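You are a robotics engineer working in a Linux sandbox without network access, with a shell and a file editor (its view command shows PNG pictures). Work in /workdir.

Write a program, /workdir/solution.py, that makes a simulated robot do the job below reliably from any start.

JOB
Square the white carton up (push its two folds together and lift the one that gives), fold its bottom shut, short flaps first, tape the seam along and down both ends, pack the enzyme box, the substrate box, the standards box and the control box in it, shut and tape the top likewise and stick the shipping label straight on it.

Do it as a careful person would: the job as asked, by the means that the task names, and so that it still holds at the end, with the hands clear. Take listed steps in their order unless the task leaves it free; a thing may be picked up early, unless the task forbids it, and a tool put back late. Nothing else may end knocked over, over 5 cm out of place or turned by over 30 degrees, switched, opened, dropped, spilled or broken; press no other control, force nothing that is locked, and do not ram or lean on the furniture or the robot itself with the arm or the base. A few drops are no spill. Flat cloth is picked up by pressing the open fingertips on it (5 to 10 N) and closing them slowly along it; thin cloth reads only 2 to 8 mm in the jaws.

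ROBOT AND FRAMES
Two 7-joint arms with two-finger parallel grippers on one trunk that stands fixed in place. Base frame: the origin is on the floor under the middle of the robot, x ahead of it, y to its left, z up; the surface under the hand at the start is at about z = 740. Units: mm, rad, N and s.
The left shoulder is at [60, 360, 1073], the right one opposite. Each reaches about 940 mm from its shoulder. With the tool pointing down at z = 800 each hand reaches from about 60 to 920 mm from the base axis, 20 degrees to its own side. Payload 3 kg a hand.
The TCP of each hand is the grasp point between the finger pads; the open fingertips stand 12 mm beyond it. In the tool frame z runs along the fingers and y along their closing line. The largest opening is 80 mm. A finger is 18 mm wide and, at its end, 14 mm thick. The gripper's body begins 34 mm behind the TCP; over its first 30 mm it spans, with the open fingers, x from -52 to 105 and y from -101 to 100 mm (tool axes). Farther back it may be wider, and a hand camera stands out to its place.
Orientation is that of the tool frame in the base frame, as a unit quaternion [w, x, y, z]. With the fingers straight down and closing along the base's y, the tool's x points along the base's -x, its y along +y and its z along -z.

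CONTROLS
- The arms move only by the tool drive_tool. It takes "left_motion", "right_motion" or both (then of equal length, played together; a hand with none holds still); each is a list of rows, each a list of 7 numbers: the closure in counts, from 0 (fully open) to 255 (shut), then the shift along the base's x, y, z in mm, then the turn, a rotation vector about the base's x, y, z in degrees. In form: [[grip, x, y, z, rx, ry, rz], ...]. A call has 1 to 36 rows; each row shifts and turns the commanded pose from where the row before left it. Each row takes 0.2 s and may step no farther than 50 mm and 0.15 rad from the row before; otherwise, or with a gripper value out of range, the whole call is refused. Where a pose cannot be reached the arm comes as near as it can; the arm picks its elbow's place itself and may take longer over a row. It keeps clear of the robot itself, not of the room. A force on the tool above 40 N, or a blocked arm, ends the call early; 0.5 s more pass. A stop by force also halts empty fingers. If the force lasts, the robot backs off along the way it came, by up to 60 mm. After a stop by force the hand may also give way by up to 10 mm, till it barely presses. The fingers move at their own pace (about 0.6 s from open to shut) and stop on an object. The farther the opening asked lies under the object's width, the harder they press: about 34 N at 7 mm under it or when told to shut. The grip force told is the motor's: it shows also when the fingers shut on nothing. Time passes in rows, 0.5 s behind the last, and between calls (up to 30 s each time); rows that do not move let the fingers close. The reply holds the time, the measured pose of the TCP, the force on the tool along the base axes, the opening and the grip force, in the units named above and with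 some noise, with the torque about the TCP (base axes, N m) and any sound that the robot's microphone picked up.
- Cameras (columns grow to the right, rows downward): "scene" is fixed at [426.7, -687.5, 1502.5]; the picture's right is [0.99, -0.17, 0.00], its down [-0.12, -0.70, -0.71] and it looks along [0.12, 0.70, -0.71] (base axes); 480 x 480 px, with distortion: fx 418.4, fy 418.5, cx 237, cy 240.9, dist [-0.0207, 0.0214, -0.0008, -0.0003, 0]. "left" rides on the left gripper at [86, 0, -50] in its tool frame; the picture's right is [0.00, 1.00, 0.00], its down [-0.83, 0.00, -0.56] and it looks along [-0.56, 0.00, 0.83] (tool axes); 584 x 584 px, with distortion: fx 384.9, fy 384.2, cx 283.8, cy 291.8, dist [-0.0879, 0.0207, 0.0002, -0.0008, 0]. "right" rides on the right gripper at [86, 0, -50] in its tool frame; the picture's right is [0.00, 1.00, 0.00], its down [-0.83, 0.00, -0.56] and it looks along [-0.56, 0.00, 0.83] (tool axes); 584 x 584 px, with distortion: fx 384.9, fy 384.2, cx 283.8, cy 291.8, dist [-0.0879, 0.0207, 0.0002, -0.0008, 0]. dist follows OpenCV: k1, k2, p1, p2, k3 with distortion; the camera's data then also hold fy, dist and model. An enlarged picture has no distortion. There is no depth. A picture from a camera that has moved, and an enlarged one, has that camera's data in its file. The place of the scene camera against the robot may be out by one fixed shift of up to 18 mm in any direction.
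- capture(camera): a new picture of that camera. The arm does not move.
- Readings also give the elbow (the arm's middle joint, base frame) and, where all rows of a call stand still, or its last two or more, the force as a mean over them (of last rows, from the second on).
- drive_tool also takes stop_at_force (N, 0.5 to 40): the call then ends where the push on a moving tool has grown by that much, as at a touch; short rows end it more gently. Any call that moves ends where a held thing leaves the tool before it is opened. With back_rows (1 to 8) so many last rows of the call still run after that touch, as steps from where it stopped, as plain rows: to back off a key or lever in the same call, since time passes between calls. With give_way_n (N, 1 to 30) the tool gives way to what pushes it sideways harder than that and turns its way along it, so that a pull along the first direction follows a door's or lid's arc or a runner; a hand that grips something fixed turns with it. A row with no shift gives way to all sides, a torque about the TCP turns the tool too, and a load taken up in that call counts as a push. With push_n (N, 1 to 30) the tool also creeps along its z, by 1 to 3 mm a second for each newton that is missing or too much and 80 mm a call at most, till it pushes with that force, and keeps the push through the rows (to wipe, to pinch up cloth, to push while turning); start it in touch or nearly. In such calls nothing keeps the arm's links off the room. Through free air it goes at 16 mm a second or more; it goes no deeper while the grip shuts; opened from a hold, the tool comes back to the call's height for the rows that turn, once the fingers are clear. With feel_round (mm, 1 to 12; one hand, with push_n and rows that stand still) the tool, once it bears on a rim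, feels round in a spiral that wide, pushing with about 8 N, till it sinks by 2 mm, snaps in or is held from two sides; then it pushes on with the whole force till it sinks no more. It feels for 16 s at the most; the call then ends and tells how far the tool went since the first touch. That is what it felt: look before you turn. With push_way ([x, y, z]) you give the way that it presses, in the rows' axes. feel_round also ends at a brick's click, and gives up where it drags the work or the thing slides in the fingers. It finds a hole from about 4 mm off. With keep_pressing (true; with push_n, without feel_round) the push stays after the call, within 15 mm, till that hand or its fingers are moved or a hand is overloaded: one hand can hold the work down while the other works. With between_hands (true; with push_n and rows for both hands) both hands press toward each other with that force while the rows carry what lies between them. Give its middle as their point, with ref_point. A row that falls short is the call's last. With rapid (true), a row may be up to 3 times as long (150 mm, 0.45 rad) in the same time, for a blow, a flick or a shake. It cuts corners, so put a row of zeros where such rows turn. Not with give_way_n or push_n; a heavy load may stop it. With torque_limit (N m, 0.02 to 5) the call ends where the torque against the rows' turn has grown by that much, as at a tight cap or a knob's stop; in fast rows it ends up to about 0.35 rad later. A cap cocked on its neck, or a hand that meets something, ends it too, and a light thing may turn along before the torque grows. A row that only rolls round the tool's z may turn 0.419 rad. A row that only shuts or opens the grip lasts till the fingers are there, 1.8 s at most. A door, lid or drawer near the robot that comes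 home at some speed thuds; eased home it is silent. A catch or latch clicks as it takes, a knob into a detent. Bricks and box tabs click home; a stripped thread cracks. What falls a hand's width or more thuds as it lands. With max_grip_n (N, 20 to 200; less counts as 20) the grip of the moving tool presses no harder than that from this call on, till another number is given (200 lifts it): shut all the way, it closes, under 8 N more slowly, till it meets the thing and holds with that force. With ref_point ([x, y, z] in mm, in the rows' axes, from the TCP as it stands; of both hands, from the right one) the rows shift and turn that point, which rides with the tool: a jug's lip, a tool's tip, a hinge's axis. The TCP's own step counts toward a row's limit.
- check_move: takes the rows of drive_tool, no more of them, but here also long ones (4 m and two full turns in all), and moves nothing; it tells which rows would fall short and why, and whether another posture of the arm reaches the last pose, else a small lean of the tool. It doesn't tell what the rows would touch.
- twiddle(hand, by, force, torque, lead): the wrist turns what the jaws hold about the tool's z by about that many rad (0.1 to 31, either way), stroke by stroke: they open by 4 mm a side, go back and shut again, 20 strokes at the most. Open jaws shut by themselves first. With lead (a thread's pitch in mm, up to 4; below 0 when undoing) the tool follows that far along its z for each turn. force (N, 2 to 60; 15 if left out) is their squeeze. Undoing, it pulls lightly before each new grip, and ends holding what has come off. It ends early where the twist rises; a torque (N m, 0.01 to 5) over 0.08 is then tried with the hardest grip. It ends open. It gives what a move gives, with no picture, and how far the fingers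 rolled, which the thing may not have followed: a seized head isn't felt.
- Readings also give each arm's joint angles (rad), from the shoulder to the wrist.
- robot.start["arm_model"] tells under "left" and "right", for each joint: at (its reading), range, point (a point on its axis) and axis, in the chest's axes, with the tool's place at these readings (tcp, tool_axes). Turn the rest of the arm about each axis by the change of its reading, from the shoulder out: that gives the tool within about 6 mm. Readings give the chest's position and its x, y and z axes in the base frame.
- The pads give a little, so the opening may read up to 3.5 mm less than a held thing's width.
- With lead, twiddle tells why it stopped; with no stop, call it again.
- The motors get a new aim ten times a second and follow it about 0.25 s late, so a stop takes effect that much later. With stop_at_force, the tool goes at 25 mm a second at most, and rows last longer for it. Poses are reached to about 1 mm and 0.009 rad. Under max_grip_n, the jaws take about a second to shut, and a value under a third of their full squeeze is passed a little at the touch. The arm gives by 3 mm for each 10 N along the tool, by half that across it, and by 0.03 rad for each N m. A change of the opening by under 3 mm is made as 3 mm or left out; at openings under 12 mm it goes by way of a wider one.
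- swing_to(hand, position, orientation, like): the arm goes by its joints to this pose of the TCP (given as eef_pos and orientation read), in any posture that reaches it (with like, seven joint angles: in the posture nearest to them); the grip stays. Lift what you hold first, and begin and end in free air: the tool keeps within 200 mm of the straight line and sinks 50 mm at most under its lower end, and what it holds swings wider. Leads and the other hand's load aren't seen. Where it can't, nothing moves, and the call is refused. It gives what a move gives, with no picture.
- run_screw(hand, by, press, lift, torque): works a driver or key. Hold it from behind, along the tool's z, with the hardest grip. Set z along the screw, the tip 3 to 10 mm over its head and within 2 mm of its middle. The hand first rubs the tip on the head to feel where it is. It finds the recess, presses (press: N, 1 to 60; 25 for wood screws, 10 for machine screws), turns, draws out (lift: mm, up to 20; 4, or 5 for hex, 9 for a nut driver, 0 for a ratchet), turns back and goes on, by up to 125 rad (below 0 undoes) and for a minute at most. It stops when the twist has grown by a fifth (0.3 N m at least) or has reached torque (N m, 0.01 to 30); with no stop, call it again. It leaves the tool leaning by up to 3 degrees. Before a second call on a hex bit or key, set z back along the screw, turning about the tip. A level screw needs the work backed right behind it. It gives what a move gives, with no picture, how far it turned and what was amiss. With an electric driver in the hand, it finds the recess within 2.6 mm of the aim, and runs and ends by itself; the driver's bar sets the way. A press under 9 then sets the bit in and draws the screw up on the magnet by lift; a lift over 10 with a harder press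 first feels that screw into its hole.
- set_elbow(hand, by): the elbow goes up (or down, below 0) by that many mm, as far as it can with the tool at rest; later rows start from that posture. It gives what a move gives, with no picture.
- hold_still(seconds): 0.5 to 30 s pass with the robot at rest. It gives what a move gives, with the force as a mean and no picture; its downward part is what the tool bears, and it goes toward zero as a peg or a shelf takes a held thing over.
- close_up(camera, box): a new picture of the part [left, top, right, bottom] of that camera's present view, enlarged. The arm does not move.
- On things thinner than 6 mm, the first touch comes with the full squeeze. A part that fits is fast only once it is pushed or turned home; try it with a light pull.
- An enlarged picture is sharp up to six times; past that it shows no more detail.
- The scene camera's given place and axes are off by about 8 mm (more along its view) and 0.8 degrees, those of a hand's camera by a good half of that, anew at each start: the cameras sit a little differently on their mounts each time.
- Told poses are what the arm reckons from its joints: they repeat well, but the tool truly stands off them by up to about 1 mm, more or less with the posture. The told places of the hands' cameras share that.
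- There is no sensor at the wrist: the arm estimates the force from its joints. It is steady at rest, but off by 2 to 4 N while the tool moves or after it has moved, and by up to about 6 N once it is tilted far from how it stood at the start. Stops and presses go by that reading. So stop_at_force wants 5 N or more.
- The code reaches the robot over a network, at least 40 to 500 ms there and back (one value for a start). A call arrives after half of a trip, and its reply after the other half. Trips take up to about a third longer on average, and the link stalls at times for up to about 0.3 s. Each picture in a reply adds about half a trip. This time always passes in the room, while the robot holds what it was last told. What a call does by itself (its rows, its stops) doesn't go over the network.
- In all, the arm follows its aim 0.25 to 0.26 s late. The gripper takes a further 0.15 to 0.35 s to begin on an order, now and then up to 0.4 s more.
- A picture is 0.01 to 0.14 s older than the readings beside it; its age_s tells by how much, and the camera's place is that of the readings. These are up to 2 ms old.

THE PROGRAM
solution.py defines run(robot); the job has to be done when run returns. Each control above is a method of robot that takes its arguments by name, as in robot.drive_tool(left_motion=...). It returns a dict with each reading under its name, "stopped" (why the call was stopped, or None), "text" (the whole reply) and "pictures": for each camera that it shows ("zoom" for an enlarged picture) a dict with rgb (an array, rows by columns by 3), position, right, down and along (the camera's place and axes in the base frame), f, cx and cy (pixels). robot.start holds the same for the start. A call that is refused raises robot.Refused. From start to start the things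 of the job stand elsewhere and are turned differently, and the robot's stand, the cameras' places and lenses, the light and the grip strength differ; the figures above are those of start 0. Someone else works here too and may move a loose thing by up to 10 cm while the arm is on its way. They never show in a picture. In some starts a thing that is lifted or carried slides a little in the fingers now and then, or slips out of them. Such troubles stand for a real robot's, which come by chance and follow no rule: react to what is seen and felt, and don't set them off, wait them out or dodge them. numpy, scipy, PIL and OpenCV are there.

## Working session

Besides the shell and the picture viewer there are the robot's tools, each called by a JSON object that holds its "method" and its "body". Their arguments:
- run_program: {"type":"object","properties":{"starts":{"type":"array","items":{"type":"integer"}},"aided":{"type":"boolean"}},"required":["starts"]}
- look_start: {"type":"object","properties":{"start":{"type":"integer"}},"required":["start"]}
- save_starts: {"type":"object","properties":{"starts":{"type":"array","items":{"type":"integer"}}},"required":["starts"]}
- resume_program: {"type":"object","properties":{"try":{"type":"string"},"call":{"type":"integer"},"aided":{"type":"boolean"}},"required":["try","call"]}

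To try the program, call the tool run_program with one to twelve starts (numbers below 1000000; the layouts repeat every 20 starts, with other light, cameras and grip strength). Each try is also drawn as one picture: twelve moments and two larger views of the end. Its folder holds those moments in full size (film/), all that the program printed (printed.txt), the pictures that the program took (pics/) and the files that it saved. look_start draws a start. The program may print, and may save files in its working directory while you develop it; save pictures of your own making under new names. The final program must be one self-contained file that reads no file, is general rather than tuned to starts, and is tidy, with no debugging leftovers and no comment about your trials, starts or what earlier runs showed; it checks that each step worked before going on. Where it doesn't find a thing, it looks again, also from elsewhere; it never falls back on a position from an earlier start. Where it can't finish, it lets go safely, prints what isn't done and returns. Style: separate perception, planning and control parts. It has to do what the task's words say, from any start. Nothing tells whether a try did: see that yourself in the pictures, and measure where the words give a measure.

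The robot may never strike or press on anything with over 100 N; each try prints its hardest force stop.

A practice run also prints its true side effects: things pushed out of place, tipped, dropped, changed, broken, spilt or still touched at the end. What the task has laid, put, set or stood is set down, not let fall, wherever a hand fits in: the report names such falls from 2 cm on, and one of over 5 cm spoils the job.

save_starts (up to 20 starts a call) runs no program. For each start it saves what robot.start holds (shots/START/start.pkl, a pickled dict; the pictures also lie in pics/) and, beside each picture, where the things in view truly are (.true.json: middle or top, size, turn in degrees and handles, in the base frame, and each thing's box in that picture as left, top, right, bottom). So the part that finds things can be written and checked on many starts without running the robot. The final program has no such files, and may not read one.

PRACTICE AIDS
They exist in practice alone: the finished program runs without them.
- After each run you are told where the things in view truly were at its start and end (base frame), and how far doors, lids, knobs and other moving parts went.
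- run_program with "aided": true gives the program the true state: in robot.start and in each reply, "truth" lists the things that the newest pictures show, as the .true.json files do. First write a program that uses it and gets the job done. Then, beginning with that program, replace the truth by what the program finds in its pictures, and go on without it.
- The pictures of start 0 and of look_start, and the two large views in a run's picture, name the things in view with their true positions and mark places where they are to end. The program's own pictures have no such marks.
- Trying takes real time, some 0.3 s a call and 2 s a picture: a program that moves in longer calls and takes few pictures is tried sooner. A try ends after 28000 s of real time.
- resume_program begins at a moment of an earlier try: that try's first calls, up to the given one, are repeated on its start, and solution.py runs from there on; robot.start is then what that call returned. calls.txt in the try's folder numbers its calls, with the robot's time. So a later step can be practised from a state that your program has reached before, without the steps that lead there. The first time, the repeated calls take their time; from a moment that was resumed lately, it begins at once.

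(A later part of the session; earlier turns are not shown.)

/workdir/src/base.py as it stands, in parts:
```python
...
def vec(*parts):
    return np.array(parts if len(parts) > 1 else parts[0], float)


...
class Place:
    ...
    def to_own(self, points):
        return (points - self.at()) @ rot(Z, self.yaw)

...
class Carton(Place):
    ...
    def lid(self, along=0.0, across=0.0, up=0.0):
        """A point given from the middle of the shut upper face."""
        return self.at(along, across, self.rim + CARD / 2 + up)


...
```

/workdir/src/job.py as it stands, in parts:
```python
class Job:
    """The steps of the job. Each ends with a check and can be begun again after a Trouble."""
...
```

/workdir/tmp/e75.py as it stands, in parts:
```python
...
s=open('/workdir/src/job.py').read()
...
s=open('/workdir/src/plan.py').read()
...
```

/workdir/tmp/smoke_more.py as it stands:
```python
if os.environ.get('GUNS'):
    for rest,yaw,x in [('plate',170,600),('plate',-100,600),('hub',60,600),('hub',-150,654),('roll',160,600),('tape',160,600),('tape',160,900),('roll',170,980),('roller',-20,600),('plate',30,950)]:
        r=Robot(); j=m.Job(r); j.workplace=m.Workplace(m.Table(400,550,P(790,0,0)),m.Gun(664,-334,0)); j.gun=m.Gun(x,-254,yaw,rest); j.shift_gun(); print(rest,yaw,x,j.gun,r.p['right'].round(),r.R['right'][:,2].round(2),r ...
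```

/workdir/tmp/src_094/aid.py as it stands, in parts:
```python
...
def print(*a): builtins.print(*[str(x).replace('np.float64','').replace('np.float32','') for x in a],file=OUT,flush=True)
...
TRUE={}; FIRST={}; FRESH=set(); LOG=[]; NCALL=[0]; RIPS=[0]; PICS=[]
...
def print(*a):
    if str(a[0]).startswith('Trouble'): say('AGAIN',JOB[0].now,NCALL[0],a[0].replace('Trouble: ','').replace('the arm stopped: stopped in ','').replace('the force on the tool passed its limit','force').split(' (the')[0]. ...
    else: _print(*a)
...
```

```bash
cd /workdir; sed -n 1,440p src/job.py
```

```text
class Job:
    """The steps of the job. Each ends with a check and can be begun again after a Trouble."""

    def __init__(self, robot):
        self.arms = Arms(robot)
        self.mounts = {hand: np.zeros(6) for hand in HANDS}
        self.workplace = self.tube = self.carton = self.gun = self.label = None
        self.boxes, self.packed = {}, {}
        self.retrying = False
        self.surveys = 0
        self.station = None         # of the gun's roller on the carton
        self.gun_slip = None        # while the gun is in the fingers
        self.label_grip = None      # once the label is in the fingers

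    # ---- looking ----

    def view(self, hand):
        return View(self.arms.picture(hand), self.mounts[hand])

    def look(self, **poses):
        if self.label_grip:
            del poses["right"]
        self.arms.travel(**poses)
        return [self.view(hand) for hand in poses]

    def look_over_table(self):
        """Views of the whole table, from other places than last time."""
        poses = survey_poses(ahead=(0, -90, 40)[self.surveys % 3])
        self.surveys += 1
        self.arms.rise(*HANDS)
        views = [view for left, right in poses for view in self.look(left=left, right=right)]
        self.arms.rest(*HANDS)
        return views

    def look_round(self, middle, find):
        """Finds the carton in both hands' views, from other places if the first don't show it."""
        self.arms.rise(*HANDS)
        views = self.look(**carton_view_poses(middle))
        self.arms.untwist()
        try:
            return find(views)
        except NotSeen:
            return find(self.look(**carton_view_poses(middle, other=True)))

    def track(self, place, hover, find):
        """Looks closely where a thing last was and follows it if it has been moved. If it isn't
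        there, the whole table is searched."""
        table = self.workplace.table
        for _ in range(4):
            def nearby(points):
                return table.holds(points) & (np.linalg.norm(place.to_own(points)[..., :2], axis=-1) < 170)

            try:
                found = find(self.look(**hover(place)), nearby)
            except NotSeen:
                found = find(self.look_over_table(), table.holds)
            if found.near(place, 30, 181):
                return found
            place = found
        raise Trouble("a thing isn't found where it seemed to be")

    def locate_tube(self, **expected):
        tube = self.tube = replace(self.tube, **expected)
        middle = tube.at() + 85 * tube.wall_direction(tube.corner)
        self.tube = self.look_round(middle, lambda views: find_tube(views, tube))
        return self.tube

    def locate_carton(self, guess=None, **expected):
        guess = replace(guess or self.carton, **expected)
        self.carton = self.look_round(guess.lid(up=-20), lambda views: find_carton(views, guess))
        return self.carton

    def find_loose_box(self, name, views, allowed):
        def beside_gun(points):
            return allowed(points) & (abs(self.gun.to_own(points)[..., :2]) > (200, 110)).any(-1)

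        return find_box(views, name, beside_gun)

    def locate_box(self, name, R=None):
        def hover(box):
            if self.carton and sideways_pull(self.carton, box) is not None:
                return {"left": viewing(box.at(up=300) + 170 * self.carton.across, box.at())}
            return {"left": Pose(box.at(up=165), box_grasp(box, box.size).R if R is None else R, 80)}

        self.boxes[name] = self.track(self.boxes[name], hover, partial(self.find_loose_box, name))
        return self.boxes[name]

    def locate_gun(self):
        self.arms.rest(*HANDS)
        self.gun = self.track(self.gun, gun_view_poses, find_gun)
        self.arms.rest("left")
        return self.gun

    def locate_label(self):
        def hover(label):
            top = label.at(up=FEEDER_HEIGHT)
            return {"right": viewing(top + (-90, 0, 260), top)}

        self.arms.rest(*HANDS)
        self.label = self.track(self.label, hover, find_label)
        return self.label

    def survey(self):
        views = self.look_over_table()
        self.mounts = fit_mounts([views[0::2], views[1::2]])
        views = [view.remounted(self.mounts[hand]) for view, hand in zip(views, itertools.cycle(HANDS))]
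        table = find_table(views)
        self.gun = find_gun(views, table.holds)
        self.workplace = Workplace(table, self.gun)
        self.tube = search_tube(views, table)
        self.label = find_label(views, table.holds)
        self.boxes = {name: self.find_loose_box(name, views, table.holds) for name in BOX_SIZES}

    # ---- making room ----

    @contextmanager
    def holding_box(self, name, grasp):
        """Grips the box. After a Trouble it is set down again where it was taken."""
        arms = self.arms
        arms.reach(left=shifted(grasp, 50 * Z))
        arms.move_one("left", grasp, gentle=True)
        arms.set_opening("left", 0)
        try:
            if abs(arms.width("left") + 1.5 - self.boxes[name].size[1]) > 4:
                raise Trouble(f"the {name} box isn't in the fingers")
            yield
        except Trouble:
            if arms.still_holds("left"):
                if level_distance(arms.aim["left"].p, grasp.p) > 10:
                    arms.rise("left")
                    arms.reach(left=Pose(grasp.p + 220 * Z, grasp.R))
                arms.set_down("left", shifted(grasp, Z), 15)
            arms.set_opening("left", grasp.opening)
            raise

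    def slide_box(self, name, pull, lean=0):
        if pull is not None:
            box = self.boxes[name]
            self.arms.drag("left", box_sliding_path(box, pull, lean), 200 if lean else 115)
            self.boxes[name] = replace(box, x=box.x + pull[0], y=box.y + pull[1])
            self.locate_box(name)

    def park_boxes(self):
        arms = self.arms
        while move := next_parking_move(self.workplace, self.boxes):
            name, slot = move
            self.locate_box(name)
            if self.carton:
                self.slide_box(name, sideways_pull(self.carton, self.boxes[name]), 35)
            self.slide_box(name, forward_pull(self.workplace, self.tube, self.boxes, name))
            box = self.boxes[name]
            grasp, goal = box_grasp(box, box.size), box_grasp(slot, box.size)
            with self.holding_box(name, grasp):
                arms.move_one("left", Pose(grasp.p + 55 * Z), Pose(goal.p + 55 * Z, goal.R), step=25)
                arms.set_down("left", shifted(goal, Z), 15)
            arms.set_opening("left", goal.opening)
            arms.shift("left", 130 * Z)
            self.boxes[name] = Box(slot.x, slot.y, slot.yaw, box.size)

    def lay_down(self, name):
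        arms, box = self.arms, self.boxes[name]
        grasp, path = laying_down_path(box)
        with self.holding_box(name, grasp):
            arms.move_one("left", *path, Pose(), step=6)
        self.note("laid down")
        arms.set_opening("left", grasp.opening)
        arms.shift("left", 130 * Z)
        self.boxes[name] = replace(box, size=BOX_SIZES[name])

    def ready_box(self, name):
        """Finds the box, and brings it back into line if it has been moved or has fallen."""
        for _ in range(4):
            box = self.locate_box(name, leaning(rot(Z, 15) @ Y, -10))
            if not any(box.near(slot, 15, 15, 180) for slot in self.workplace.slots):
                self.park_boxes()
            elif box.on_end:
                self.lay_down(name)
            else:
                return box
        raise Trouble(f"the {name} box doesn't lie ready")

    # ---- setting the carton up ----

    def drag_flat(self, tube, goal):
        arms = self.arms
        left, right = dragging_poses(tube, 110)
        arms.reach(left=left, right=right)
        arms.move_both([dragging_poses(tube, 20)], step=25)
        arms.move_both([dragging_poses(tube, 8)], step=3)
        self.note("drag")
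        off_gun = replace(tube, y=max(tube.y + 15, goal.y))
        arms.move_both([dragging_poses(off_gun.towards(goal, share), 8) for share in np.linspace(0, 1, 16)], step=12)
        arms.move_both([dragging_poses(goal, 8), dragging_poses(goal, 40)], step=15)

    def place_flat(self):
        goal = self.workplace.lying
        for _ in range(3):
            if self.locate_tube().near(goal, 12, 4):
                return
            self.drag_flat(self.tube, goal)
            self.tube = Tube(goal.x, goal.y, goal.yaw)
        raise Trouble("the flat carton doesn't lie where there is room")

    def square_up(self):
        """Pushes the folds together. The left hand does most of the way, to spare the right one's reach."""
        arms, start = self.arms, self.tube
        first = min(start.corner, 80)
        tube = self.tube = start.towards(self.workplace.squared)

        def at_folds(corner, gap=0.0):
            now = start.towards(tube, (cos(first) - cos(corner)) / (cos(first) - cos(88)))
            return fold_stop_pose(now, corner, gap), fold_lift_pose(now, corner, gap)

        left, right = at_folds(first, 14)
        arms.reach(left=shifted(left, 180 * Z), right=shifted(right, 110 * Z))
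        arms.move_both([(shifted(left, 8 * Z), shifted(right, 8 * Z))], step=15)
        arms.move_both([(left, right)], step=2)
        self.note("down")
        arms.move_both([at_folds(first)], step=2)
        arms.move_both([at_folds(corner) for corner in (8, 14, 20, 30, 45, 60, 70, 80, 88) if corner > first],
                       step=6, turn=3)
        arms.move_one("right", upper_wall_pose(tube, 88, -2), step=2)
        self.note("press")
        arms.shift("left", 16 * tube.across - 4 * Z, step=1.5)
        arms.move_one("left", Pose(arms.aim["left"].p + 20 * tube.across + 50 * Z),
                      Pose(tube.at(0, 300, 280), leaning(tube.across, 0)), step=20)
        # The creases spring back, so they are bent as far past square and held there.
        over = [upper_wall_pose(tube, corner, -3) for corner in np.linspace(88, 134, 20)]
        arms.move_one("right", *over)
        arms.wait(20)
        self.note("over")
        arms.move_one("right", *over[::-1])
        arms.shift("right", 20 * Z, step=5)
        if abs(self.locate_tube(corner=90).corner - 90) > 14:
            raise Trouble("the carton doesn't stand square")

    def stand_bottom_up(self):
        arms, tube, goal = self.arms, self.tube, self.workplace.standing
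        path = standing_up_path(tube, goal)
        arms.rest(*HANDS)
        ahead = opened(shifted(path[0], -50 * tube.along), 40)
        arms.move_one("right", Pose(ahead.p + 130 * Z), exact=False)
        arms.travel(right=shifted(ahead, 130 * Z))
        self.note("ahead")
        arms.keep_posture("right", shifted(ahead, 170 * Z), POINTING_AHEAD, 1.3)
        arms.reach(right=shifted(ahead, 70 * Z))
        arms.move_one("right", ahead, path[0], Pose(), step=15)
        with self.pinching_flap("right"):
            self.note("pinch")
            arms.move_one("right", *path)
            self.note("stood")
        self.locate_carton(Carton(goal.x, goal.y, goal.yaw, RIM_BOTTOM_UP))

    @contextmanager
    def pinching_flap(self, hand):
        self.arms.set_opening(hand, 0)
        try:
            if not 1.5 < self.arms.width(hand) < 8:
                raise Trouble("the flap isn't in the fingers")
            yield
        finally:
            self.arms.set_opening(hand, 40)

    # ---- folding ----

    def spread_long_flaps(self):
        arms, carton = self.arms, self.carton

        def both(*numbers):
            return [spreading_pose(carton, side, *numbers) for side in (1, -1)]

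        left, right = both(0, 140, -60)
        arms.reach(left=left, right=right)
        arms.move_both([both(0, 118, 18), both(0, 68, 18)], step=15)
        arms.move_both([both(angle) for angle in (*range(0, -86, -5), -85, -85, -85, -85)])
        self.note("spread")
        arms.move_both([both(angle) for angle in range(-80, -29, -10)] + [both(-30, 160)])
        carton = self.locate_carton(left=-46, right=-46)
        if max(carton.left, carton.right) > -30:
            raise Trouble("the long flaps don't stay spread")

    def open_near_flap(self):
        """Bends it out of the packing arm's way, while the other hand holds the far flap."""
        arms, carton = self.arms, self.carton
        pinch = Pose(carton.at(HALF_LENGTH, 15, carton.rim + 68), leaning(carton.across, 8), 40)
        above = shifted(pinch, 50 * Z), near_flap_opening_pose(carton, 0, 115, 8)
        aside = shifted(above[0], 170 * carton.across), shifted(above[1], -170 * carton.across)
        arms.move_both([aside], exact=False)
        arms.reach(left=above[0], right=above[1])
        arms.move_both([(pinch, near_flap_opening_pose(carton, 0, 68, 8))], step=12)
        angles = (*range(0, -76, -5), *[-75] * 5, -60, -45, -30)
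        with self.pinching_flap("left"):
            arms.move_one("right", *(near_flap_opening_pose(carton, angle) for angle in angles))
            self.note("near flap")
        arms.move_both([above, aside], exact=False)
        if self.locate_carton(near_flap=-40).near_flap > -25:
            raise Trouble("the near flap doesn't stay open")

    def fold_short_flaps(self, near_angle):
        """Bends them far in and holds them there, so that they spring back only to about level."""
        arms, carton = self.arms, self.carton
        lag = min(carton.near_flap, 0)
        if self.retrying and min(carton.near_flap - 0.5 * near_angle, carton.far_flap - 78) > 0:
            return

        def both(angle, *numbers):
            near = min(angle + lag * np.interp(angle, (0, 90), (1, 0)), near_angle)
            return short_flap_pose(carton, 1, angle, *numbers), short_flap_pose(carton, -1, near, *numbers)

        left, right = both(0, 110, 10)
        arms.reach_side_by_side(left=left, right=right)
        self.note("ready")
        arms.move_both([both(0, 50, 10), both(0, 50, 2)], step=12)
        arms.move_both([both(angle) for angle in range(5, 156, 5)])
        arms.wait(6)
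        self.note("short")
        arms.move_both([both(angle) for angle in range(150, 84, -10)])
        left, right = (shifted(pose, 120 * Z + 40 * end * carton.along) for pose, end in zip(both(90), (1, -1)))
        arms.move_both([(left, right), (shifted(left, 200 * carton.across), shifted(right, -200 * carton.across))],
                       exact=False)
        carton = self.locate_carton(near_flap=0.6 * near_angle, far_flap=90)
        if min(carton.near_flap, carton.far_flap) < 55:
            raise Trouble("the short flaps don't stay folded")

    def approach_long_flaps(self, along, **sides):
        carton = self.carton
        outside = {hand: long_flap_pose(carton, side, along, -48, 35) for hand, side in sides.items()}
        self.arms.reach(**{hand: shifted(pose, 120 * Z + 15 * sides[hand] * carton.across)
                           for hand, pose in outside.items()})
        self.arms.move(step=15, **{hand: [shifted(pose, 12 * sides[hand] * carton.across),
                                          long_flap_pose(carton, sides[hand], along, -48, 8)]
                                   for hand, pose in outside.items()})

    def turn_long_flaps(self, along, angles, **sides):
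        self.arms.move(**{hand: [long_flap_pose(self.carton, side, along, angle) for angle in angles]
                          for hand, side in sides.items()})

    def fold_long_flaps(self):
        arms, carton = self.arms, self.carton
        shutting, along = range(-45, 91, 3), 0
        if carton.rim == RIM_BOTTOM_UP:
            self.approach_long_flaps(along, left=1, right=-1)
            self.turn_long_flaps(along, shutting, left=1, right=-1)
        else:
            # The near flap stands up too far to be passed, so it is held down for the first.
            along = -62
            holding = Pose(carton.lid(-90, -40, PAD - CARD), leaning(-carton.across, 0), 50)
            arms.reach(right=shifted(holding, 110 * Z))
            arms.move_one("right", shifted(holding, 25 * Z), shifted(holding, 4 * Z), step=15)
            arms.move_one("right", shifted(holding, -7 * Z), step=2)
            self.note("rim")
            self.approach_long_flaps(along, left=1)
            self.turn_long_flaps(along, shutting, left=1)
            arms.shift("right", 15 * Z, step=5)
            arms.move_one("right", shifted(holding, 120 * Z), shifted(holding, 120 * Z - 150 * carton.across))
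            self.approach_long_flaps(along, right=-1)
            self.turn_long_flaps(along, shutting, right=-1)
        arms.wait(6)
        self.note("long")
        self.turn_long_flaps(along, range(90, 30, -5), left=1, right=-1)
        arms.move_both([[Pose(arms.aim[hand].p + 70 * Z + 150 * side * carton.across)
                         for hand, side in zip(HANDS, (1, -1))]], exact=False)
        carton = self.locate_carton(left=53, right=53)
        if min(carton.left, carton.right) < 35:
            raise Trouble("the long flaps don't stay folded")

    # ---- taping ----

    def bring_carton(self, goal):
        for _ in range(3):
            if self.carton.near(goal, 25, 6):
                return
            self.arms.rest(*HANDS)
            self.arms.drag("left", carton_sliding_path(self.carton, goal), 110)
            self.locate_carton(self.carton.towards(goal))
            self.arms.rest(*HANDS)

    def lead_gun(self, hand, path):
        """Grips the fallen gun in the first pose and lets it go in the last."""
        arms, grasp = self.arms, opened(path[0], 80 if self.gun.on_edge else 60)
        behind = shifted(grasp, -60 * grasp.R[:, 2])
        above = behind._replace(p=vec(*behind.p[:2], TABLE_Z + 300))
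        arms.move_one(hand, Pose(R=rot(Z, WRIST_MIDDLE) @ DOWN), above, exact=False)
        arms.travel(**{hand: above})
        arms.move_one(hand, behind, gentle=True)
        arms.set_down(hand, grasp, 7)
        arms.set_opening(hand, 0)
        self.note("relay")
        try:
            arms.move_one(hand, *path, step=12, turn=5, exact=False)
            self.note("relaid")
        finally:
            arms.set_opening(hand, grasp.opening)
            arms.back_off(hand)

    def pull_gun(self, stops):
        if towing := gun_towing(stops):
            self.lead_gun(*towing)
        else:
            hand = nearer_hand(self.gun.to_base(GUN_ROLL))
            self.arms.drag(hand, gun_pulling_path(stops, hand), 150)

    def shift_gun(self):
        """One move that brings a fallen gun nearer to lying ready."""
        workplace = self.workplace
        *_, goal = stops = gun_pulling_stops(self.gun, workplace.gun_spot)
        if workplace.has_room_at(gun_hold(self.gun)) or self.gun.near(goal, 40, 181):
            path, goal = gun_recovery(workplace, self.gun)
            self.lead_gun("right", path)
        else:
            self.pull_gun(stops)
        self.gun = goal

    def gun_lies_ready(self):
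        with suppress(NotSeen):
            return self.workplace.has_ready(self.locate_gun())
        return False

    def ready_gun(self):
        """Lays the gun back in its place if it has been moved or has fallen."""
        for _ in range(TRIES):
            if self.gun_lies_ready():
                self.bring_carton(self.workplace.standing)
                return
            aside = self.workplace.aside_from(self.gun)
            if self.carton.y < aside.y - 25:
                self.bring_carton(aside)
            self.locate_gun()
            self.arms.rest("right")
            self.shift_gun()
        raise Hopeless("the tape gun doesn't come to lie in its place")

    def take_gun(self):
        arms = self.arms
        arms.rest("right")
        self.gun = find_gun(self.look(**gun_view_poses(self.gun)), self.workplace.table.holds)
        if not self.workplace.has_ready(self.gun):
            raise Trouble("the tape gun doesn't lie ready")
        grasp = gun_grasp(self.gun)
```

```bash
cd /workdir; sed -n 440,524p src/job.py; echo ......; sed -n 598,867p src/job.py
```

```text
        grasp = gun_grasp(self.gun)
        arms.reach(right=shifted(grasp, 40 * Z))
        arms.move_one("right", shifted(grasp, 12 * Z), step=10)
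        arms.set_down("right", grasp, 4)
        arms.set_opening("right", 0)
        if abs(arms.width("right") - 1 - GUN_HANDLE_WIDTH) > 4:
            arms.set_opening("right", grasp.opening)
            raise Trouble("the tape gun isn't in the fingers")
        self.gun_slip = np.zeros(2)
        self.note("gripped")
        arms.move_one("right", *gun_raising_path(self.gun, self.workplace.gun))
        self.note("raised")

    def put_gun_back(self):
        """Lays it where it first lay. How early it touches down tells how far it has slid in the pads."""
        arms, home = self.arms, self.workplace.gun
        above = shifted(gun_raising_path(home, home)[-1], 80 * Z)
        standing = shifted(above, -103 * Z)
        arms.move_one("right", shifted(above, max(arms.aim["right"].p[2] - above.p[2], 0) * Z), step=30, exact=False)
        arms.reach(right=above)
        arms.set_down("right", standing, 110)
        slid = arms.aim["right"].p[2] - standing.p[2]
        self.note(f"slid {slid:.0f}")
        *path, lying = gun_raising_path(home, home, GUN_GRIP - slid * X)[::-1]
        try:
            arms.move_one("right", *path, step=10, turn=4.5)
            arms.set_down("right", lying, 25, turn=2)
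        finally:
            self.note("laid")
            self.gun, self.gun_slip = home, None
            arms.set_opening("right", 60)

    def roll(self, *stations, **options):
        """Leads the roller through stations of (along, up, lean, twist), turning about it."""
        path = []
        for station in stations:
            station = np.pad(vec(station), (0, 4 - len(station)))
            count = int(abs(station[2] - self.station[2]) / 3) + 2
            path += [taping_pose(self.carton, self.gun_slip, *s) for s in np.linspace(self.station, station, count)[1:]]
            self.station = station
        self.arms.move_one("right", *path, **options)

    def bear_on(self, station_at, normal, force):
        """Goes deeper by the millimetre till the roller presses with this force, or as hard as the
        pads can hold the handle straight; returns how deep."""
        arms = self.arms
        unloaded, width = arms.force("right"), arms.width("right")
        for depth in range(1, 20):
            self.roll(station_at(depth))
            if (arms.force("right") - unloaded) @ normal > force or arms.width("right") > width + 0.4:
                return depth
        raise Trouble("the roller doesn't meet the carton")

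    def hold_flaps_down(self):
        arms, path = self.arms, holding_down_path(self.carton)
        arms.reach(left=shifted(path[0], 45 * Z))
        unloaded = arms.force("left")
        arms.move_one("left", *path, step=10)
        self.note("touching")
        arms.press_down("left", 15, unloaded)
        self.note(f"held {arms.aim['left'].p[2]-path[-1].p[2]:.1f}")
        view = self.look(right=carton_view_poses(self.carton.lid(up=-20))["right"])
        with suppress(NotSeen):
            self.carton = self.carton.towards(find_carton(view, replace(self.carton, left=90, right=90)))

    def roller_offset(self):
        along, up, *_ = self.station
        return roller_offset(self.view("left"), self.carton.lid(along, 0, up), self.carton.across)

    def aim_roller(self):
        """Shows the roller to the left camera behind the far edge and brings it in line with the seam."""
        arms, carton = self.arms, self.carton
        self.station = vec(155, 24, 0, 0)
        arms.move_one("right", *gun_carrying_path(carton), step=20, exact=False)
        self.note("carried")
        for tolerance in (4, 4, 6, 8):
            arms.reach(right=taping_pose(carton, self.gun_slip, *self.station))
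            offset = self.roller_offset()
            self.gun_slip += offset
            if abs(offset).max() < tolerance:
                return
            if self.gun_slip[1] < -25:
                break
        raise Trouble("the roller doesn't come in line with the seam")

......
        self.roll((-175, -TAIL, 40), step=8)

    def seam_is_taped(self):
        carton = self.carton
        if min(carton.left, carton.right) < 70 or min(tape_cover(self.look(**end_view_poses(carton)), carton)) < 0.85:
            return False
        self.carton = replace(carton, left=90, right=90)
        return True

    def tape_seam(self):
        arms = self.arms
        if self.retrying:
            taped = self.seam_is_taped()
            arms.rest(*HANDS)
            self.ready_gun()
            if taped:
                return
        self.hold_flaps_down()
        self.take_gun()
        unstrained = arms.width("right")
        self.aim_roller()
        self.tape_far_end()
        self.tape_along(unstrained)
        with self.steadying_carton():
            self.tape_near_end(unstrained)
        self.roll((-175, 60, 30), step=30, exact=False)
        self.put_gun_back()
        if not self.gun_lies_ready():
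            raise Trouble("the tape gun doesn't lie in its place")
        self.locate_carton(left=90, right=90)
        if not self.seam_is_taped():
            raise Trouble("the tape doesn't cover the seam and both ends")

    def turn_over(self):
        arms, carton, goal = self.arms, self.carton, self.workplace.standing
        if carton.rim == RIM_UPRIGHT:
            return
        start, end = carton.at(up=109), goal.at(up=80)
        high = (start + end) / 2 * (1, 1, 0) + (TABLE_Z + 185) * Z

        def both(middle, roll, gap):
            turn = (goal.yaw - carton.yaw) * roll / 180
            return [squeezing_pose(carton, side, middle, roll, gap, turn) for side in (1, -1)]

        left, right = both(start + 150 * Z, 0, 70)
        arms.rest(*HANDS)
        arms.reach(left=left, right=right)
        arms.move_both([both(start, 0, 25)], step=25)
        arms.move_both([both(start, 0, -3.5)], step=3)
        self.note("squeeze")
        way = np.transpose([start + 30 * Z, high, high, end + 25 * Z])
        try:
            arms.move_both([both(vec([np.interp(roll, (0, 40, 130, 180), part) for part in way]), roll, -3.5)
                            for roll in range(0, 181, 6)], step=15)
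        except Trouble:
            arms.move_both([both(high, 90, -3.5), both(high, 0, -3.5), both(start, 0, -3.5)], step=15, exact=False)
            raise
        self.carton = Carton(goal.x, goal.y, goal.yaw, RIM_UPRIGHT)
        with suppress(Trouble):
            arms.move_both([both(end - 0.5 * Z, 180, -3.5)] * 3, step=4)
        arms.move_both([both(end, 180, 10)], step=4)
        arms.move_both([both(end + 30 * Z, 180, 60)]
                       + [both(end + 220 * Z, roll, 120) for roll in (180, 120, 60, 0)], exact=False)
        self.locate_carton()

    # ---- packing ----

    def reach_over_carton(self, pose):
        """Above a pose in the carton, with the elbow up so that the forearm will clear the flaps."""
        self.arms.reach(left=pose._replace(p=vec(*pose.p[:2], TABLE_Z + 255)))
        self.arms.raise_left_elbow()
        self.note("above")

    def put_in(self, name):
        arms, carton, box = self.arms, self.carton, self.ready_box(name)
        berth = free_berth(carton, name, box.size, self.packed.values())
        grasp, goal = packing_grasp(box, berth), packing_pose(carton, box.size, berth)
        entry = shifted(goal, 35 * Z + (5, -6)[berth.row] * carton.along)
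        arms.reach(left=shifted(grasp, 150 * Z))
        with self.holding_box(name, grasp):
            arms.move_one("left", *lifting_path(box, grasp), step=18)
            self.reach_over_carton(entry)
            arms.move_one("left", shifted(entry, 25 * Z), step=15)
            arms.move_one("left", entry, shifted(goal, 22 * Z), step=5, gentle=True)
            arms.set_down("left", goal, 14)
        self.note(f"down {tuple(vars(berth).values())}")
        arms.set_opening("left", box.size[1] + (24, 12)[berth.row])
        arms.move_one("left", entry, step=8)
        arms.shift("left", 180 * Z, step=25)

    def lies_inside(self, name):
        self.locate_carton()
        self.arms.rest("right")
        views = [view for pose in inside_view_poses(self.carton) for view in self.look(left=pose)]
        try:
            self.packed[name] = find_box(views, name, self.carton.holds, 5)
        except NotSeen:
            return False
        self.boxes.pop(name, None)
        return True

    def pack(self, name):
        arms = self.arms
        if not (self.retrying and self.lies_inside(name)):
            arms.rest(*HANDS)
            self.put_in(name)
            if not self.lies_inside(name):
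                raise Trouble(f"the {name} box isn't in the carton")
        for _ in range(3):
            path = nudging_path(self.carton, name, self.packed[name])
            if path:
                self.reach_over_carton(path[0])
                arms.move_one("left", path[0], step=15)
                arms.move_one("left", *path, step=6, turn=4, gentle=True)
                arms.shift("left", 180 * Z, step=25)
                self.lies_inside(name)

    # ---- labelling ----

    def turn_for_label(self):
        arms, carton = self.arms, self.carton
        goal = replace(self.workplace.standing, yaw=LabelGrip.suited_to(self.label).carton_yaw)
        if carton.near(goal, 60, 15):
            return
        left, right = turning_poses(carton, 40)
        arms.rest(*HANDS)
        arms.move_both([(shifted(left, vec(0, 120, 100)), shifted(right, vec(0, -120, 100)))], exact=False)
        arms.reach(left=left, right=right)
        way = [carton.towards(goal, share) for share in np.linspace(0, 1, 25)]
        arms.move_both([turning_poses(carton, 5)], step=10)
        arms.move_both([turning_poses(carton, -4)], step=1.5)
        self.note("turning")
        arms.move_both([turning_poses(place, -4) for place in way]
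                       + [turning_poses(way[-1], up) for up in (-4, 20)], step=8)
        if not self.locate_carton(way[-1]).near(goal, 60, 15):
            raise Trouble("the carton didn't turn along")

    def pinch_label(self):
        """The label's end sticks to the pad that bends it up, so the hand backs off as it closes."""
        arms, label = self.arms, self.locate_label()
        grip = replace(LabelGrip.suited_to(label), side=1 if self.carton.yaw > 40 else -1)
        start, *closing = grip.pinching_path(label)
        arms.move_one("right", Pose(vec(520, -420, TABLE_Z + 260), DOWN, start.opening), exact=False)
        arms.reach(right=shifted(start, 100 * Z))
        before = shifted(start, -8 * label.along)
        arms.move_one("right", shifted(before, 25 * Z), before, start, step=10)
        self.note("at label")
        self.label_grip = grip
        with suppress(Trouble):
            arms.move_one("right", *(pose for pose in closing for _ in range(2)))
        self.note("closing")
        arms.set_opening("right", 0)
        self.note("pinched")

    def peel_label(self):
        arms = self.arms
        if not self.label_grip:
            self.pinch_label()
            arms.shift("right", 35 * Z - 8 * self.label.along, step=3)
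            arms.shift("right", 110 * Z + 30 * self.label.along, step=10, exact=False)
            self.note("peeled")
        else:
            arms.travel(right=shifted(self.label_grip.pinching_path(self.label)[-1], 145 * Z + 22 * self.label.along))
        if label_lies_at([self.view("right")], self.label):
            self.label_grip = None
            raise Trouble("the label is still on the feeder")

    def stick_label(self):
        arms, carton, grip = self.arms, self.carton, self.label_grip
        arms.move_one("right", Pose(vec(580, arms.aim["right"].p[1] + 100, TABLE_Z + 300)),
                      grip.over(carton, -20, 170, 30), exact=False)
        arms.reach(right=grip.over(carton, -20, 100, 30))
        arms.wait(1)
        self.note("over")
        draping = (-22, 84, 30), (-28, 76, 35), (-34, 63, 42)
        arms.move_one("right", *(grip.over(carton, *numbers) for numbers in draping), step=3, turn=2)
        self.note("draped")

        def press(along, up):
            return grip.pressing_pose(carton, along, up)

        arms.reach(left=shifted(press(90, 150), 100 * Y))
        arms.reach(left=press(75, 45))
        arms.move_one("left", press(47, 15), press(47, 4), step=4)
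        # From here on the label sticks to the carton, so it has to be let go even after a stop.
        with suppress(Trouble):
            arms.move_both([(press(47, -3), grip.over(carton, -31, 58, 42))] * 3, step=3)
        self.note("pinned")
        with suppress(Trouble):
            arms.set_opening("right", 16)
        arms.shift("right", -45 * carton.along, step=3)
        self.note("off")
        arms.shift("right", vec(0, -150, 100), exact=False)
        for along in (28, 10, -10, -28, -47):
            arms.shift("left", 18 * Z)
            arms.move_one("left", press(along, 15), press(along, -3), Pose(), step=5)
        self.note("pressed")
        arms.rest(*HANDS)
        arms.travel(**carton_view_poses(carton.lid()))
        if print_cover([self.view(hand) for hand in HANDS], carton, LABEL_ACROSS) < 0.05:
            raise Trouble("the label isn't on the carton")

    # ---- the whole ----

    def withdraw(self):
        """Puts the gun down and takes the hands clear: first out from under any flap, then up."""
        arms = self.arms
        arms.wait(0.5)
        arms.take_aim_from_readings(*HANDS)
        if self.gun_slip is not None and arms.still_holds("right"):
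            high = vec(*arms.aim["right"].p[:2], self.carton.lid(up=290)[2])
            arms.move_one("right", Pose(high), step=15, exact=False)
            self.put_gun_back()
        self.gun_slip = None
        for hand in HANDS:
            pose = arms.aim[hand]
            if self.carton:
                under_flap = not self.carton.holds(pose.p) and level_distance(pose.p, self.carton.at()) < 220
            else:
                under_flap = abs(pose.R[2, 2]) < 0.5
            if under_flap:
                arms.back_off(hand)
        arms.rest(*HANDS)

    def attempt(self, step):
        """Does a step; after a Trouble it looks how things stand and begins again."""
        for tried in range(TRIES):
            self.retrying = tried > 0
            try:
                if self.retrying:
                    self.withdraw()
                    if self.carton:
                        self.locate_carton()
                    elif self.tube:
                        self.locate_tube()
                step()
                return True
            except (Trouble, ValueError, cv2.error) as trouble:
                print(f"Trouble: {trouble}.")
                if isinstance(trouble, Hopeless):
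                    break
        return False

    def steps(self):
        def closing(face, near_angle):
            return [(f"fold the short flaps of the {face}", partial(self.fold_short_flaps, near_angle)),
                    (f"fold the long flaps of the {face}", self.fold_long_flaps),
                    (f"tape the {face}", self.tape_seam)]

        return [("find the things", self.survey), ("line the boxes up", self.park_boxes),
                ("bring the flat carton to hand", self.place_flat), ("square it up", self.square_up),
                ("stand it bottom up", self.stand_bottom_up), ("spread the bottom's flaps", self.spread_long_flaps),
                *closing("bottom", 155),
                ("turn the carton over", self.turn_over), ("spread the top's flaps", self.spread_long_flaps),
                ("open the near flap", self.open_near_flap),
                *((f"pack the {name} box", partial(self.pack, name)) for name in BOX_SIZES),
                *closing("top", 124),
                ("turn the carton for the label", self.turn_for_label), ("peel the label off", self.peel_label),
                ("stick the label on", self.stick_label)]


def run(robot):
    job = Job(robot)
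    steps = job.steps()
    while steps and job.attempt(steps[0][1]):
        del steps[0]
    with suppress(Trouble):
        job.withdraw()
    print("Not done: " + "; ".join(name for name, _ in steps) if steps else "The job is done.")
```

```bash
cd /workdir; grep -n "def roller_offset" -B2 -A32 src/see.py; grep -n "def taping_pose" -A16 src/plan.py; grep -n "def gun_twist" -A6 src/plan.py; cat runs/098_start117/log.txt | cut -c1-170; ls runs/098_start117/pics | head -40
```

```text
498-
499-
500:def roller_offset(view, roller, across):
501-    """How far to the left of and above its expected place the gun's roller is; nought if it isn't seen."""
502-    grid = np.moveaxis(np.mgrid[-70:71, -45:36], 0, -1)
503-    tape = sample(view.coloured("tape"), view.project(roller + grid @ vec(across, Z))).astype(np.float32)
504-    # Its lower half, with a margin beside and under it that has another colour.
505-    inside = np.pad(np.ones((49, 15), np.float32), ((7, 7), (6, 0)))
506-    score = cv2.matchTemplate(tape, inside / inside.sum() - (1 - inside) / (1 - inside).sum(), cv2.TM_CCORR)
507-    STAT['support'] = score.max()
508-    return (grid[np.unravel_index(score.argmax(), score.shape)] + (31, 18)) * (score.max() > 0.5)
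509-
510-
511-# ---- checking the work ----
512-
513-def tape_cover(views, carton):
514-    """The share that tape covers of the seam, and of its line down the far and the near wall.
515-    Glare may hide its colour in one view, so any view that faces it counts."""
516-    downs = np.linspace(-10, -42, 17)
517-    lines = [(Z, [carton.lid(along) for along in np.linspace(-112, 112, 57)])]
518-    lines += [(end * carton.along, [carton.lid(end * 124, 0, up) for up in downs]) for end in (1, -1)]
519-    shares = []
520-    for normal, points in lines:
521-        band = vec(points)[:, None] + np.outer((-8, 0, 8), carton.across)
522-        shares.append(np.any([sample(view.coloured("tape"), view.project(band))
523-                              for view in views if (view.eye - points[0]) @ normal > 0], axis=0).mean())
524-    return shares
525-
526-
527-def print_cover(views, carton, across):
528-    """The share of black print in the place on the lid that is meant for the label."""
529-    points = vec([carton.lid(u, across + v) for u in range(-52, 53, 2) for v in range(-14, 33, 2)])
530-    greys = [sample(view.rgb, view.project(points)).max(1) for view in views]
531-    return max((grey < 0.75 * np.percentile(grey, 80)).mean() for grey in greys)
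532-STAT={}
534:def taping_pose(carton, slip, along, up, lean=0.0, twist=0.0):
535-    """The gun's roller over the seam, its upright handle leaning towards the robot. `slip` tells
536-    how far to the left and up the roller has got by the gun's pivoting and sliding in the pads."""
537-    def leant(angle):
538-        return rot(carton.across, -angle) @ frame(-carton.across, carton.along)
539-
540-    to_roller = GUN_ROLLER - GUN_GRIP - slip[1] * X
541-    return Pose(carton.lid(along, 0, up) - leant(lean) @ to_roller,
542-                leant(lean + twist) @ rot(Y, -heading((to_roller[0], slip[0]))) @ HAND_ON_GUN)
543-
544-
545-@dataclass
546-class LabelGrip:
547-    """How the right hand pinches the label's free end: with its camera on the left (side 1) or
548-    on the right, and swung round the closing line so that the arm has room."""
549-    side: int
550-    swing: float
528:def gun_twist(widening):
529-    """How far the handle stands askew between the pads, from how much it has forced them open."""
530-    angles = np.arange(30.0)
531-    return np.interp(widening, GUN_HANDLE_WIDTH * (1 / cos(angles) - 1) + 18 * sin(angles) / cos(angles), angles)
532-
533-
534-def taping_pose(carton, slip, along, up, lean=0.0, twist=0.0):
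tape1 174 402.3
  175 free l[ 0  1 18]w44.6q0.4,-0.0,0.3,2.5,-0.7,0.4,1.2 r[ 2  1 -3]w22.0q0.3,0.8,0.1,1.5,2.0,1.5,0.8 
  177 up -43.0 4 l[-1  1 18]w44.6q0.4,-0.0,0.3,2.5,-0.7,0.4,1.2 r[ 6 -1 -3]w23.8q0.3,0.7,0.1,1.6,2.0,1.5,0.8 rip1
  178 up -25 5 l[-1  2 18]w44.6q0.4,-0.0,0.3,2.5,-0.7,0.4,1.2 r[ 5  1 -3]w24.1q0.3,0.7,0.1,1.6,2.0,1.5,0.8 rip1
  179 up -6 6 l[-1  2 18]w44.6q0.4,-0.0,0.3,2.5,-0.7,0.4,1.2 r[ 5  0 -4]w24.5q0.3,0.6,0.1,1.6,2.0,1.5,0.9 rip1
  roller_offset 181 [-4 -9] s0.92 89
  181 edge l[-1  2 18]w44.6q0.4,-0.0,0.3,2.5,-0.7,0.4,1.2 r[ 1  0 -4]w22.0q0.3,0.6,0.1,1.6,2.0,1.5,0.8 
[709.0, 64.0, 1088.0] [ 659.3   62.4 1093.2]
  194 top 4 l[ 0  2 18]w44.6q0.4,-0.0,0.3,2.5,-0.7,0.4,1.2 r[ 4 -1  6]w22.0q0.3,0.7,0.1,1.5,2.0,1.5,1.0 rip1
  195 top l[ 1  1 17]w44.6q0.4,-0.0,0.3,2.5,-0.7,0.4,1.2 r[3 0 6]w22.0q0.3,0.5,0.1,1.8,2.1,1.5,0.9 rip2
  198 end l[0 0 0]w45.4q0.3,-0.4,-0.2,2.9,-0.5,0.3,0.6 r[ 1  0 -5]w22.0q0.3,0.1,0.2,2.4,2.2,1.5,0.7 rip4
  207 round l[-3 -1 12]w79.9q0.7,0.4,-0.2,1.9,0.1,0.8,0.5 r[ 0  2 -3]w22.0q0.4,-0.0,0.4,2.8,2.0,1.5,-1.1 
  220 wall -126 l[ 2 -2 11]w79.9q0.7,0.4,-0.2,1.9,0.1,0.8,0.4 r[-6 -1 -2]w22.3q0.4,-0.0,0.4,2.8,2.0,1.5,-1.1 rip1
  221 near wall l[ 2 -2 12]w79.9q0.7,0.4,-0.2,1.9,0.1,0.8,0.4 r[-4  0 -1]w23.0q0.4,0.1,0.4,2.8,2.0,1.5,-1.2 rip2
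  heard 224 snap
  224 cut 41 l[ 2 -2 11]w79.9q0.7,0.4,-0.2,1.9,0.1,0.8,0.4 r[-4  1 -2]w23.0q0.3,-0.0,0.3,2.7,2.0,1.6,-0.4 
  STOP 231 stopped in row 26 (right hand): the force on the tool changed by as much as was asked; the [600. 262. 995.] [ 577. -333.  942.]
  231 slid 1 l[1 0 0]w79.9q0.5,0.1,-0.3,2.2,0.0,0.9,0.2 r[ 0  0 -2]w22.0q-0.2,0.8,-0.3,2.0,1.5,2.2,0.5 
  STOP 233 stopped in row 9 (right hand): the force on the tool changed by as much as was asked; the  [600. 262. 995.] [ 575. -331.  787.]
  233 laid l[0 0 0]w79.9q0.5,0.1,-0.3,2.2,0.0,0.9,0.2 r[-1  1  0]w22.0q0.6,0.6,-0.5,2.0,0.3,0.9,-0.1 
  238 carton  537.4 61.1 1.4 187.0 90.0 90.0 89.4 91.1 -0.3  s0.64  
  tape_cover 241 [1.0, 1.0, 1.0]
True
flip 244 529.8
218_left.json
218_left.png
279_left.json
279_left.png
280_right.json
280_right.png
282_left.json
282_left.png
283_right.json
283_right.png
285_left.json
285_left.png
```

```bash
cd /workdir; cat src/arms.py
```

```text
# ======================================================================================
# Control
# ======================================================================================

EASY_POSTURE = (0, 0, 0, 2.2, 0, 1, 0)
POINTING_AHEAD = (0.6, 0.3, 0.6, 2.4, -2.1, 1.6, 1.2)
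ELBOWS_OUT = {"left": (-0.6, 0.9, 1.0, 1.6, -0.9, 1.3, -0.7), "right": (1.8, 0.7, -1.0, 2.0, 0.7, 0.9, -1.1)}
SAFE_Z = TABLE_Z + 340
TRIES = 8


class Arms:
    """Moves the hands along lists of poses and keeps the newest readings."""

    def __init__(self, robot):
        self.robot = robot
        self.readings = robot.start
        self.sounds = ""
        self.aim = {hand: opened(self.pose(hand), self.width(hand)) for hand in HANDS}

    def pose(self, hand):
        w, x, y, z = self.readings[hand + "_orientation"]
        return Pose(vec(self.readings[hand + "_eef_pos"]), Rotation.from_quat([x, y, z, w]).as_matrix())

    def force(self, hand):
        return vec(self.readings[hand + "_ft_force"])

    def width(self, hand):
        return self.readings[hand + "_grip_width"]

    def joints(self, hand):
        return vec(self.readings[hand + "_joint angles"])

    def miss(self, hand, goal):
        """How far the hand is from a pose, in mm or in degrees."""
        pose = self.pose(hand)
        return max(np.linalg.norm(pose.p - goal.p), np.degrees(Rotation.from_matrix(pose.R @ goal.R.T).magnitude()))

    def still_holds(self, hand):
        self.wait(1.5)
        return self.width(hand) > 15

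    def call(self, control, **arguments):
        try:
            reply = getattr(self.robot, control)(**arguments)
        except self.robot.Refused as refusal:
            raise Trouble(f"{control} was refused: {refusal}") from refusal
        if "left_eef_pos" in reply:
            self.readings = reply
        self.sounds += str(reply.get("heard") or "")
        return reply

    def picture(self, camera):
        return self.call("capture", camera=camera)["pictures"][camera]

    def wait(self, seconds):
        self.call("hold_still", seconds=seconds)

    def take_aim_from_readings(self, *hands):
        for hand in hands:
            self.aim[hand] = opened(self.pose(hand), self.aim[hand].opening)

    def in_steps(self, paths, step, turn):
        """Cuts equally long paths into rows that the hands play together."""
        last = {hand: self.aim[hand] for hand in paths}
        for poses in zip(*paths.values()):
            goal = {hand: Pose(*(old if new is None else new for old, new in zip(last[hand], pose)))
                    for hand, pose in zip(paths, poses)}
            shift = {hand: goal[hand].p - last[hand].p for hand in paths}
            spin = {hand: Rotation.from_matrix(goal[hand].R @ last[hand].R.T).as_rotvec()
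                    for hand in paths}
            count = int(np.ceil(max(max(1, np.linalg.norm(shift[hand]) / step,
                                        np.linalg.norm(spin[hand]) / np.radians(turn))
                                    for hand in paths)))
            for share in np.arange(1, count + 1) / count:
                yield {hand: Pose(last[hand].p + shift[hand] * share,
                                  Rotation.from_rotvec(spin[hand] * share).as_matrix() @ last[hand].R,
                                  goal[hand].opening) for hand in paths}
            last = goal

    def row_to(self, hand, pose):
        last, self.aim[hand] = self.aim[hand], pose
        closure = int(round(np.clip(255 * (1 - pose.opening / 80), 0, 255)))
        spin = Rotation.from_matrix(pose.R @ last.R.T).as_rotvec(degrees=True)
        return [closure, *map(float, pose.p - last.p), *map(float, spin)]

    def move(self, step=40.0, turn=8.0, exact=True, gentle=False, **paths):
        """Plays left= and/or right= lists of poses, at most `step` and `turn` in a row. A stop
        is a Trouble, and so are a pose out of reach, if `exact`, and a touch, if `gentle`."""
        guard = {"stop_at_force": 10} if gentle else {}
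        steps = list(self.in_steps(paths, step, turn))
        while steps:
            reply = self.call("drive_tool", **guard, **{
                hand + "_motion": [self.row_to(hand, poses[hand]) for poses in steps[:36]] for hand in paths})
            if reply["stopped"]:
                self.take_aim_from_readings(*HANDS)
                raise Trouble(f"the arm stopped: {reply['stopped']}")
            for hand in paths:
                if any(key.startswith(f"{hand} hand out of reach") for key in reply):
                    miss = self.miss(hand, self.aim[hand])
                    self.take_aim_from_readings(hand)
                    if exact and miss > 6:
                        raise Trouble(f"the {hand} hand fell {miss:.0f} mm short")
            # A hand that fell short has farther to go to the next step.
            steps = list(self.in_steps({hand: [poses[hand] for poses in steps[36:]] for hand in paths}, 45, 8.5))

    def move_one(self, hand, *poses, **options):
        self.move(**{hand: poses}, **options)

    def move_both(self, pairs, **options):
        left, right = zip(*pairs)
        self.move(left=left, right=right, **options)

    def shift(self, hand, shift, **options):
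        self.move_one(hand, Pose(self.aim[hand].p + shift), **options)

    def drag(self, hand, path, clearance):
        """Comes from `clearance` behind the first pose, presses on what lies there and slides it along."""
        self.reach(**{hand: shifted(path[0], -clearance * path[0].R[:, 2])})
        self.move_one(hand, shifted(path[0], 20 * Z), step=20, exact=False)
        unloaded = self.force(hand)
        self.set_down(hand, shifted(path[0], 4 * Z), 20)
        self.press_down(hand, 6, unloaded)
        depth = self.aim[hand].p - path[0].p
        self.move_one(hand, *(shifted(pose, depth) for pose in path), step=5, turn=3, exact=False)
        self.shift(hand, clearance * Z)

    def back_off(self, hand):
        self.shift(hand, -60 * self.aim[hand].R[:, 2], step=15, exact=False)

    def set_down(self, hand, goal, slack, **options):
        """Moves gently to a pose; what the hand holds may touch down up to `slack` before it."""
        try:
            self.move_one(hand, Pose(goal.p, goal.R), step=4, gentle=True, **options)
        except Trouble:
            if self.miss(hand, goal) > slack:
                raise

    def set_opening(self, hand, opening):
        self.move_one(hand, Pose(opening=opening), Pose())

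    def travel(self, **goals):
        """Goes through free air towards one pose a hand. A wide turn leads through the wrist's
        middle position, since the shorter way round may be barred by its stops."""
        paths = {hand: [goal, Pose(), Pose()] for hand, goal in goals.items()}
        if any(np.trace(goal.R @ self.aim[hand].R.T) < 0 for hand, goal in goals.items()):
            for hand, goal in goals.items():
                paths[hand].insert(0, Pose((self.aim[hand].p + goal.p) / 2, DOWN))
        self.move(exact=False, **paths)

    def reach(self, **goals):
        """Travels, and makes up for what the way fell short."""
        self.travel(**goals)
        if any(self.miss(hand, goal) > 3 for hand, goal in goals.items()):
            self.wait(0.5)
            self.take_aim_from_readings(*goals)
            self.move(**{hand: [goal, Pose()] for hand, goal in goals.items()})
        self.take_aim_from_readings(*goals)

    def swing(self, hand, pose, posture):
        """Goes by the joints to a pose high in free air, in the posture nearest the given one."""
        x, y, z, w = map(float, Rotation.from_matrix(pose.R).as_quat())
        reply = self.call("swing_to", hand=hand, position=list(map(float, pose.p)),
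                          orientation=[w, x, y, z], like=list(map(float, posture)))
        self.take_aim_from_readings(hand)
        if reply["stopped"]:
            raise Trouble(f"the arm stopped: {reply['stopped']}")

    def keep_posture(self, hand, pose, posture, slack):
        """Swings the arm back if any joint has strayed from this posture by more than `slack` rad."""
        if np.abs(self.joints(hand) - posture).max() > slack:
            self.swing(hand, pose, posture)

    def untwist(self):
        """Brings an elbow that has wandered aside up again. The hands have to be high."""
        for hand in HANDS:
            joints = self.joints(hand)
            if abs(joints[2]) > 1.3 or joints[1] < -0.8:
                self.swing(hand, self.pose(hand), EASY_POSTURE)

    def raise_left_elbow(self):
        """Up and a little inwards. The hand has to be high."""
        self.call("set_elbow", hand="left", by=200)
        outwards = self.joints("left")[2] + 0.35
        if abs(outwards) > 0.3:
            self.swing("left", self.aim["left"], self.joints("left") + outwards * vec(0.9, 0, -1, 0, 0.3, 0, 0))

    def reach_side_by_side(self, **goals):
        """For poses one behind the other: the elbows are turned outwards first, high up, since
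        the forearms would bar each other's way."""
        high = {hand: goal._replace(p=vec(goal.p[0], goal.p[1] + 170 * (hand == "left"), SAFE_Z))
                for hand, goal in goals.items()}
        self.travel(**high)
        for hand in HANDS:
            self.swing(hand, high[hand], ELBOWS_OUT[hand])
        self.reach(**goals)

    def press_down(self, hand, force, unloaded):
        """Goes deeper in small steps till the hand presses with this force."""
        for _ in range(8):
            if self.force(hand)[2] - unloaded[2] < force:
                self.shift(hand, -1.5 * Z)

    def rise(self, *hands):
        """Straight up, to above everything on the table."""
        self.move(exact=False, **{hand: [Pose(np.maximum(self.aim[hand].p, (-np.inf, -np.inf, SAFE_Z)))]
                                  for hand in hands})

    def rest(self, *hands):
        """Up and to the hand's own side, and out of any twisted posture."""
        rest = {hand: Pose(vec(480, SHOULDER[hand][1] * 1.2, SAFE_Z), DOWN) for hand in hands}
        self.rise(*hands)
        for hand in hands:
            if abs(self.joints(hand)[6]) > 2.4:
                self.swing(hand, rest[hand], EASY_POSTURE)
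        self.move(exact=False, **{hand: [rest[hand]] for hand in hands})
        for hand in hands:
            self.keep_posture(hand, rest[hand], EASY_POSTURE, 0.8)
```

```bash
cd /workdir; cp src/extra.py tmp/extra_tape.py; cat > src/extra.py <<'E'

_ro=Job.roller_offset
def ro(s):
    o=_ro(s); t=TRUE['blue tape gun']; print('   true',s.carton.to_own(vec(t['centre']))-s.carton.to_own(s.carton.lid(s.station[0],0,s.station[1])),t['foot_top_z'],round(s.carton.lid(0,0,s.station[1])[2],1),'slip',s.gun_slip,'grip',s.arms.readings['right_gripper_force']); return o
Job.roller_offset=ro
E
./b upto flip extra && python3 tmp/smoke.py | tail -3
```

```text
Traceback (most recent call last):
  File "/workdir/tmp/smoke.py", line 39, in <module>
    r=Robot(); m.run(r); print('smoke ok',r.n)
               ~~~~~^^^
  File "/workdir/solution.py", line 2529, in run
    if not j.attempt(f): say('FAILED',n); return
           ~~~~~~~~~^^^
  File "/workdir/solution.py", line 2400, in attempt
    step()
    ~~~~^^
  File "/workdir/solution.py", line 2185, in tape_seam
    self.aim_roller()
    ~~~~~~~~~~~~~~~^^
  File "/workdir/solution.py", line 2084, in aim_roller
    offset = self.roller_offset()
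  File "/workdir/solution.py", line 2539, in ro
    o=_ro(s); t=TRUE['blue tape gun']; print('   true',s.carton.to_own(vec(t['centre']))-s.carton.to_own(s.carton.lid(s.station[0],0,s.station[1])),t['foot_top_z'],round(s.carton.lid(0,0,s.station[1])[2],1),'slip',s.gun_slip,'grip',s.arms.readings['right_gripper_force']); return o
                ~~~~^^^^^^^^^^^^^^^^^
KeyError: 'blue tape gun'
```

```bash
cd /workdir; ./b && python3 tmp/smoke.py | tail -3; GUNS=1 python3 tmp/smoke.py | tail -2; ./b upto flip extra
```

```text
smoke ok 563
plate 30 950 Gun(x=560, y=np.int64(-254), yaw=30, rest='plate', rock=0.0) [ 563. -231.  953.] [ 0.4  0.  -0.9] 13
smoke ok 563
```

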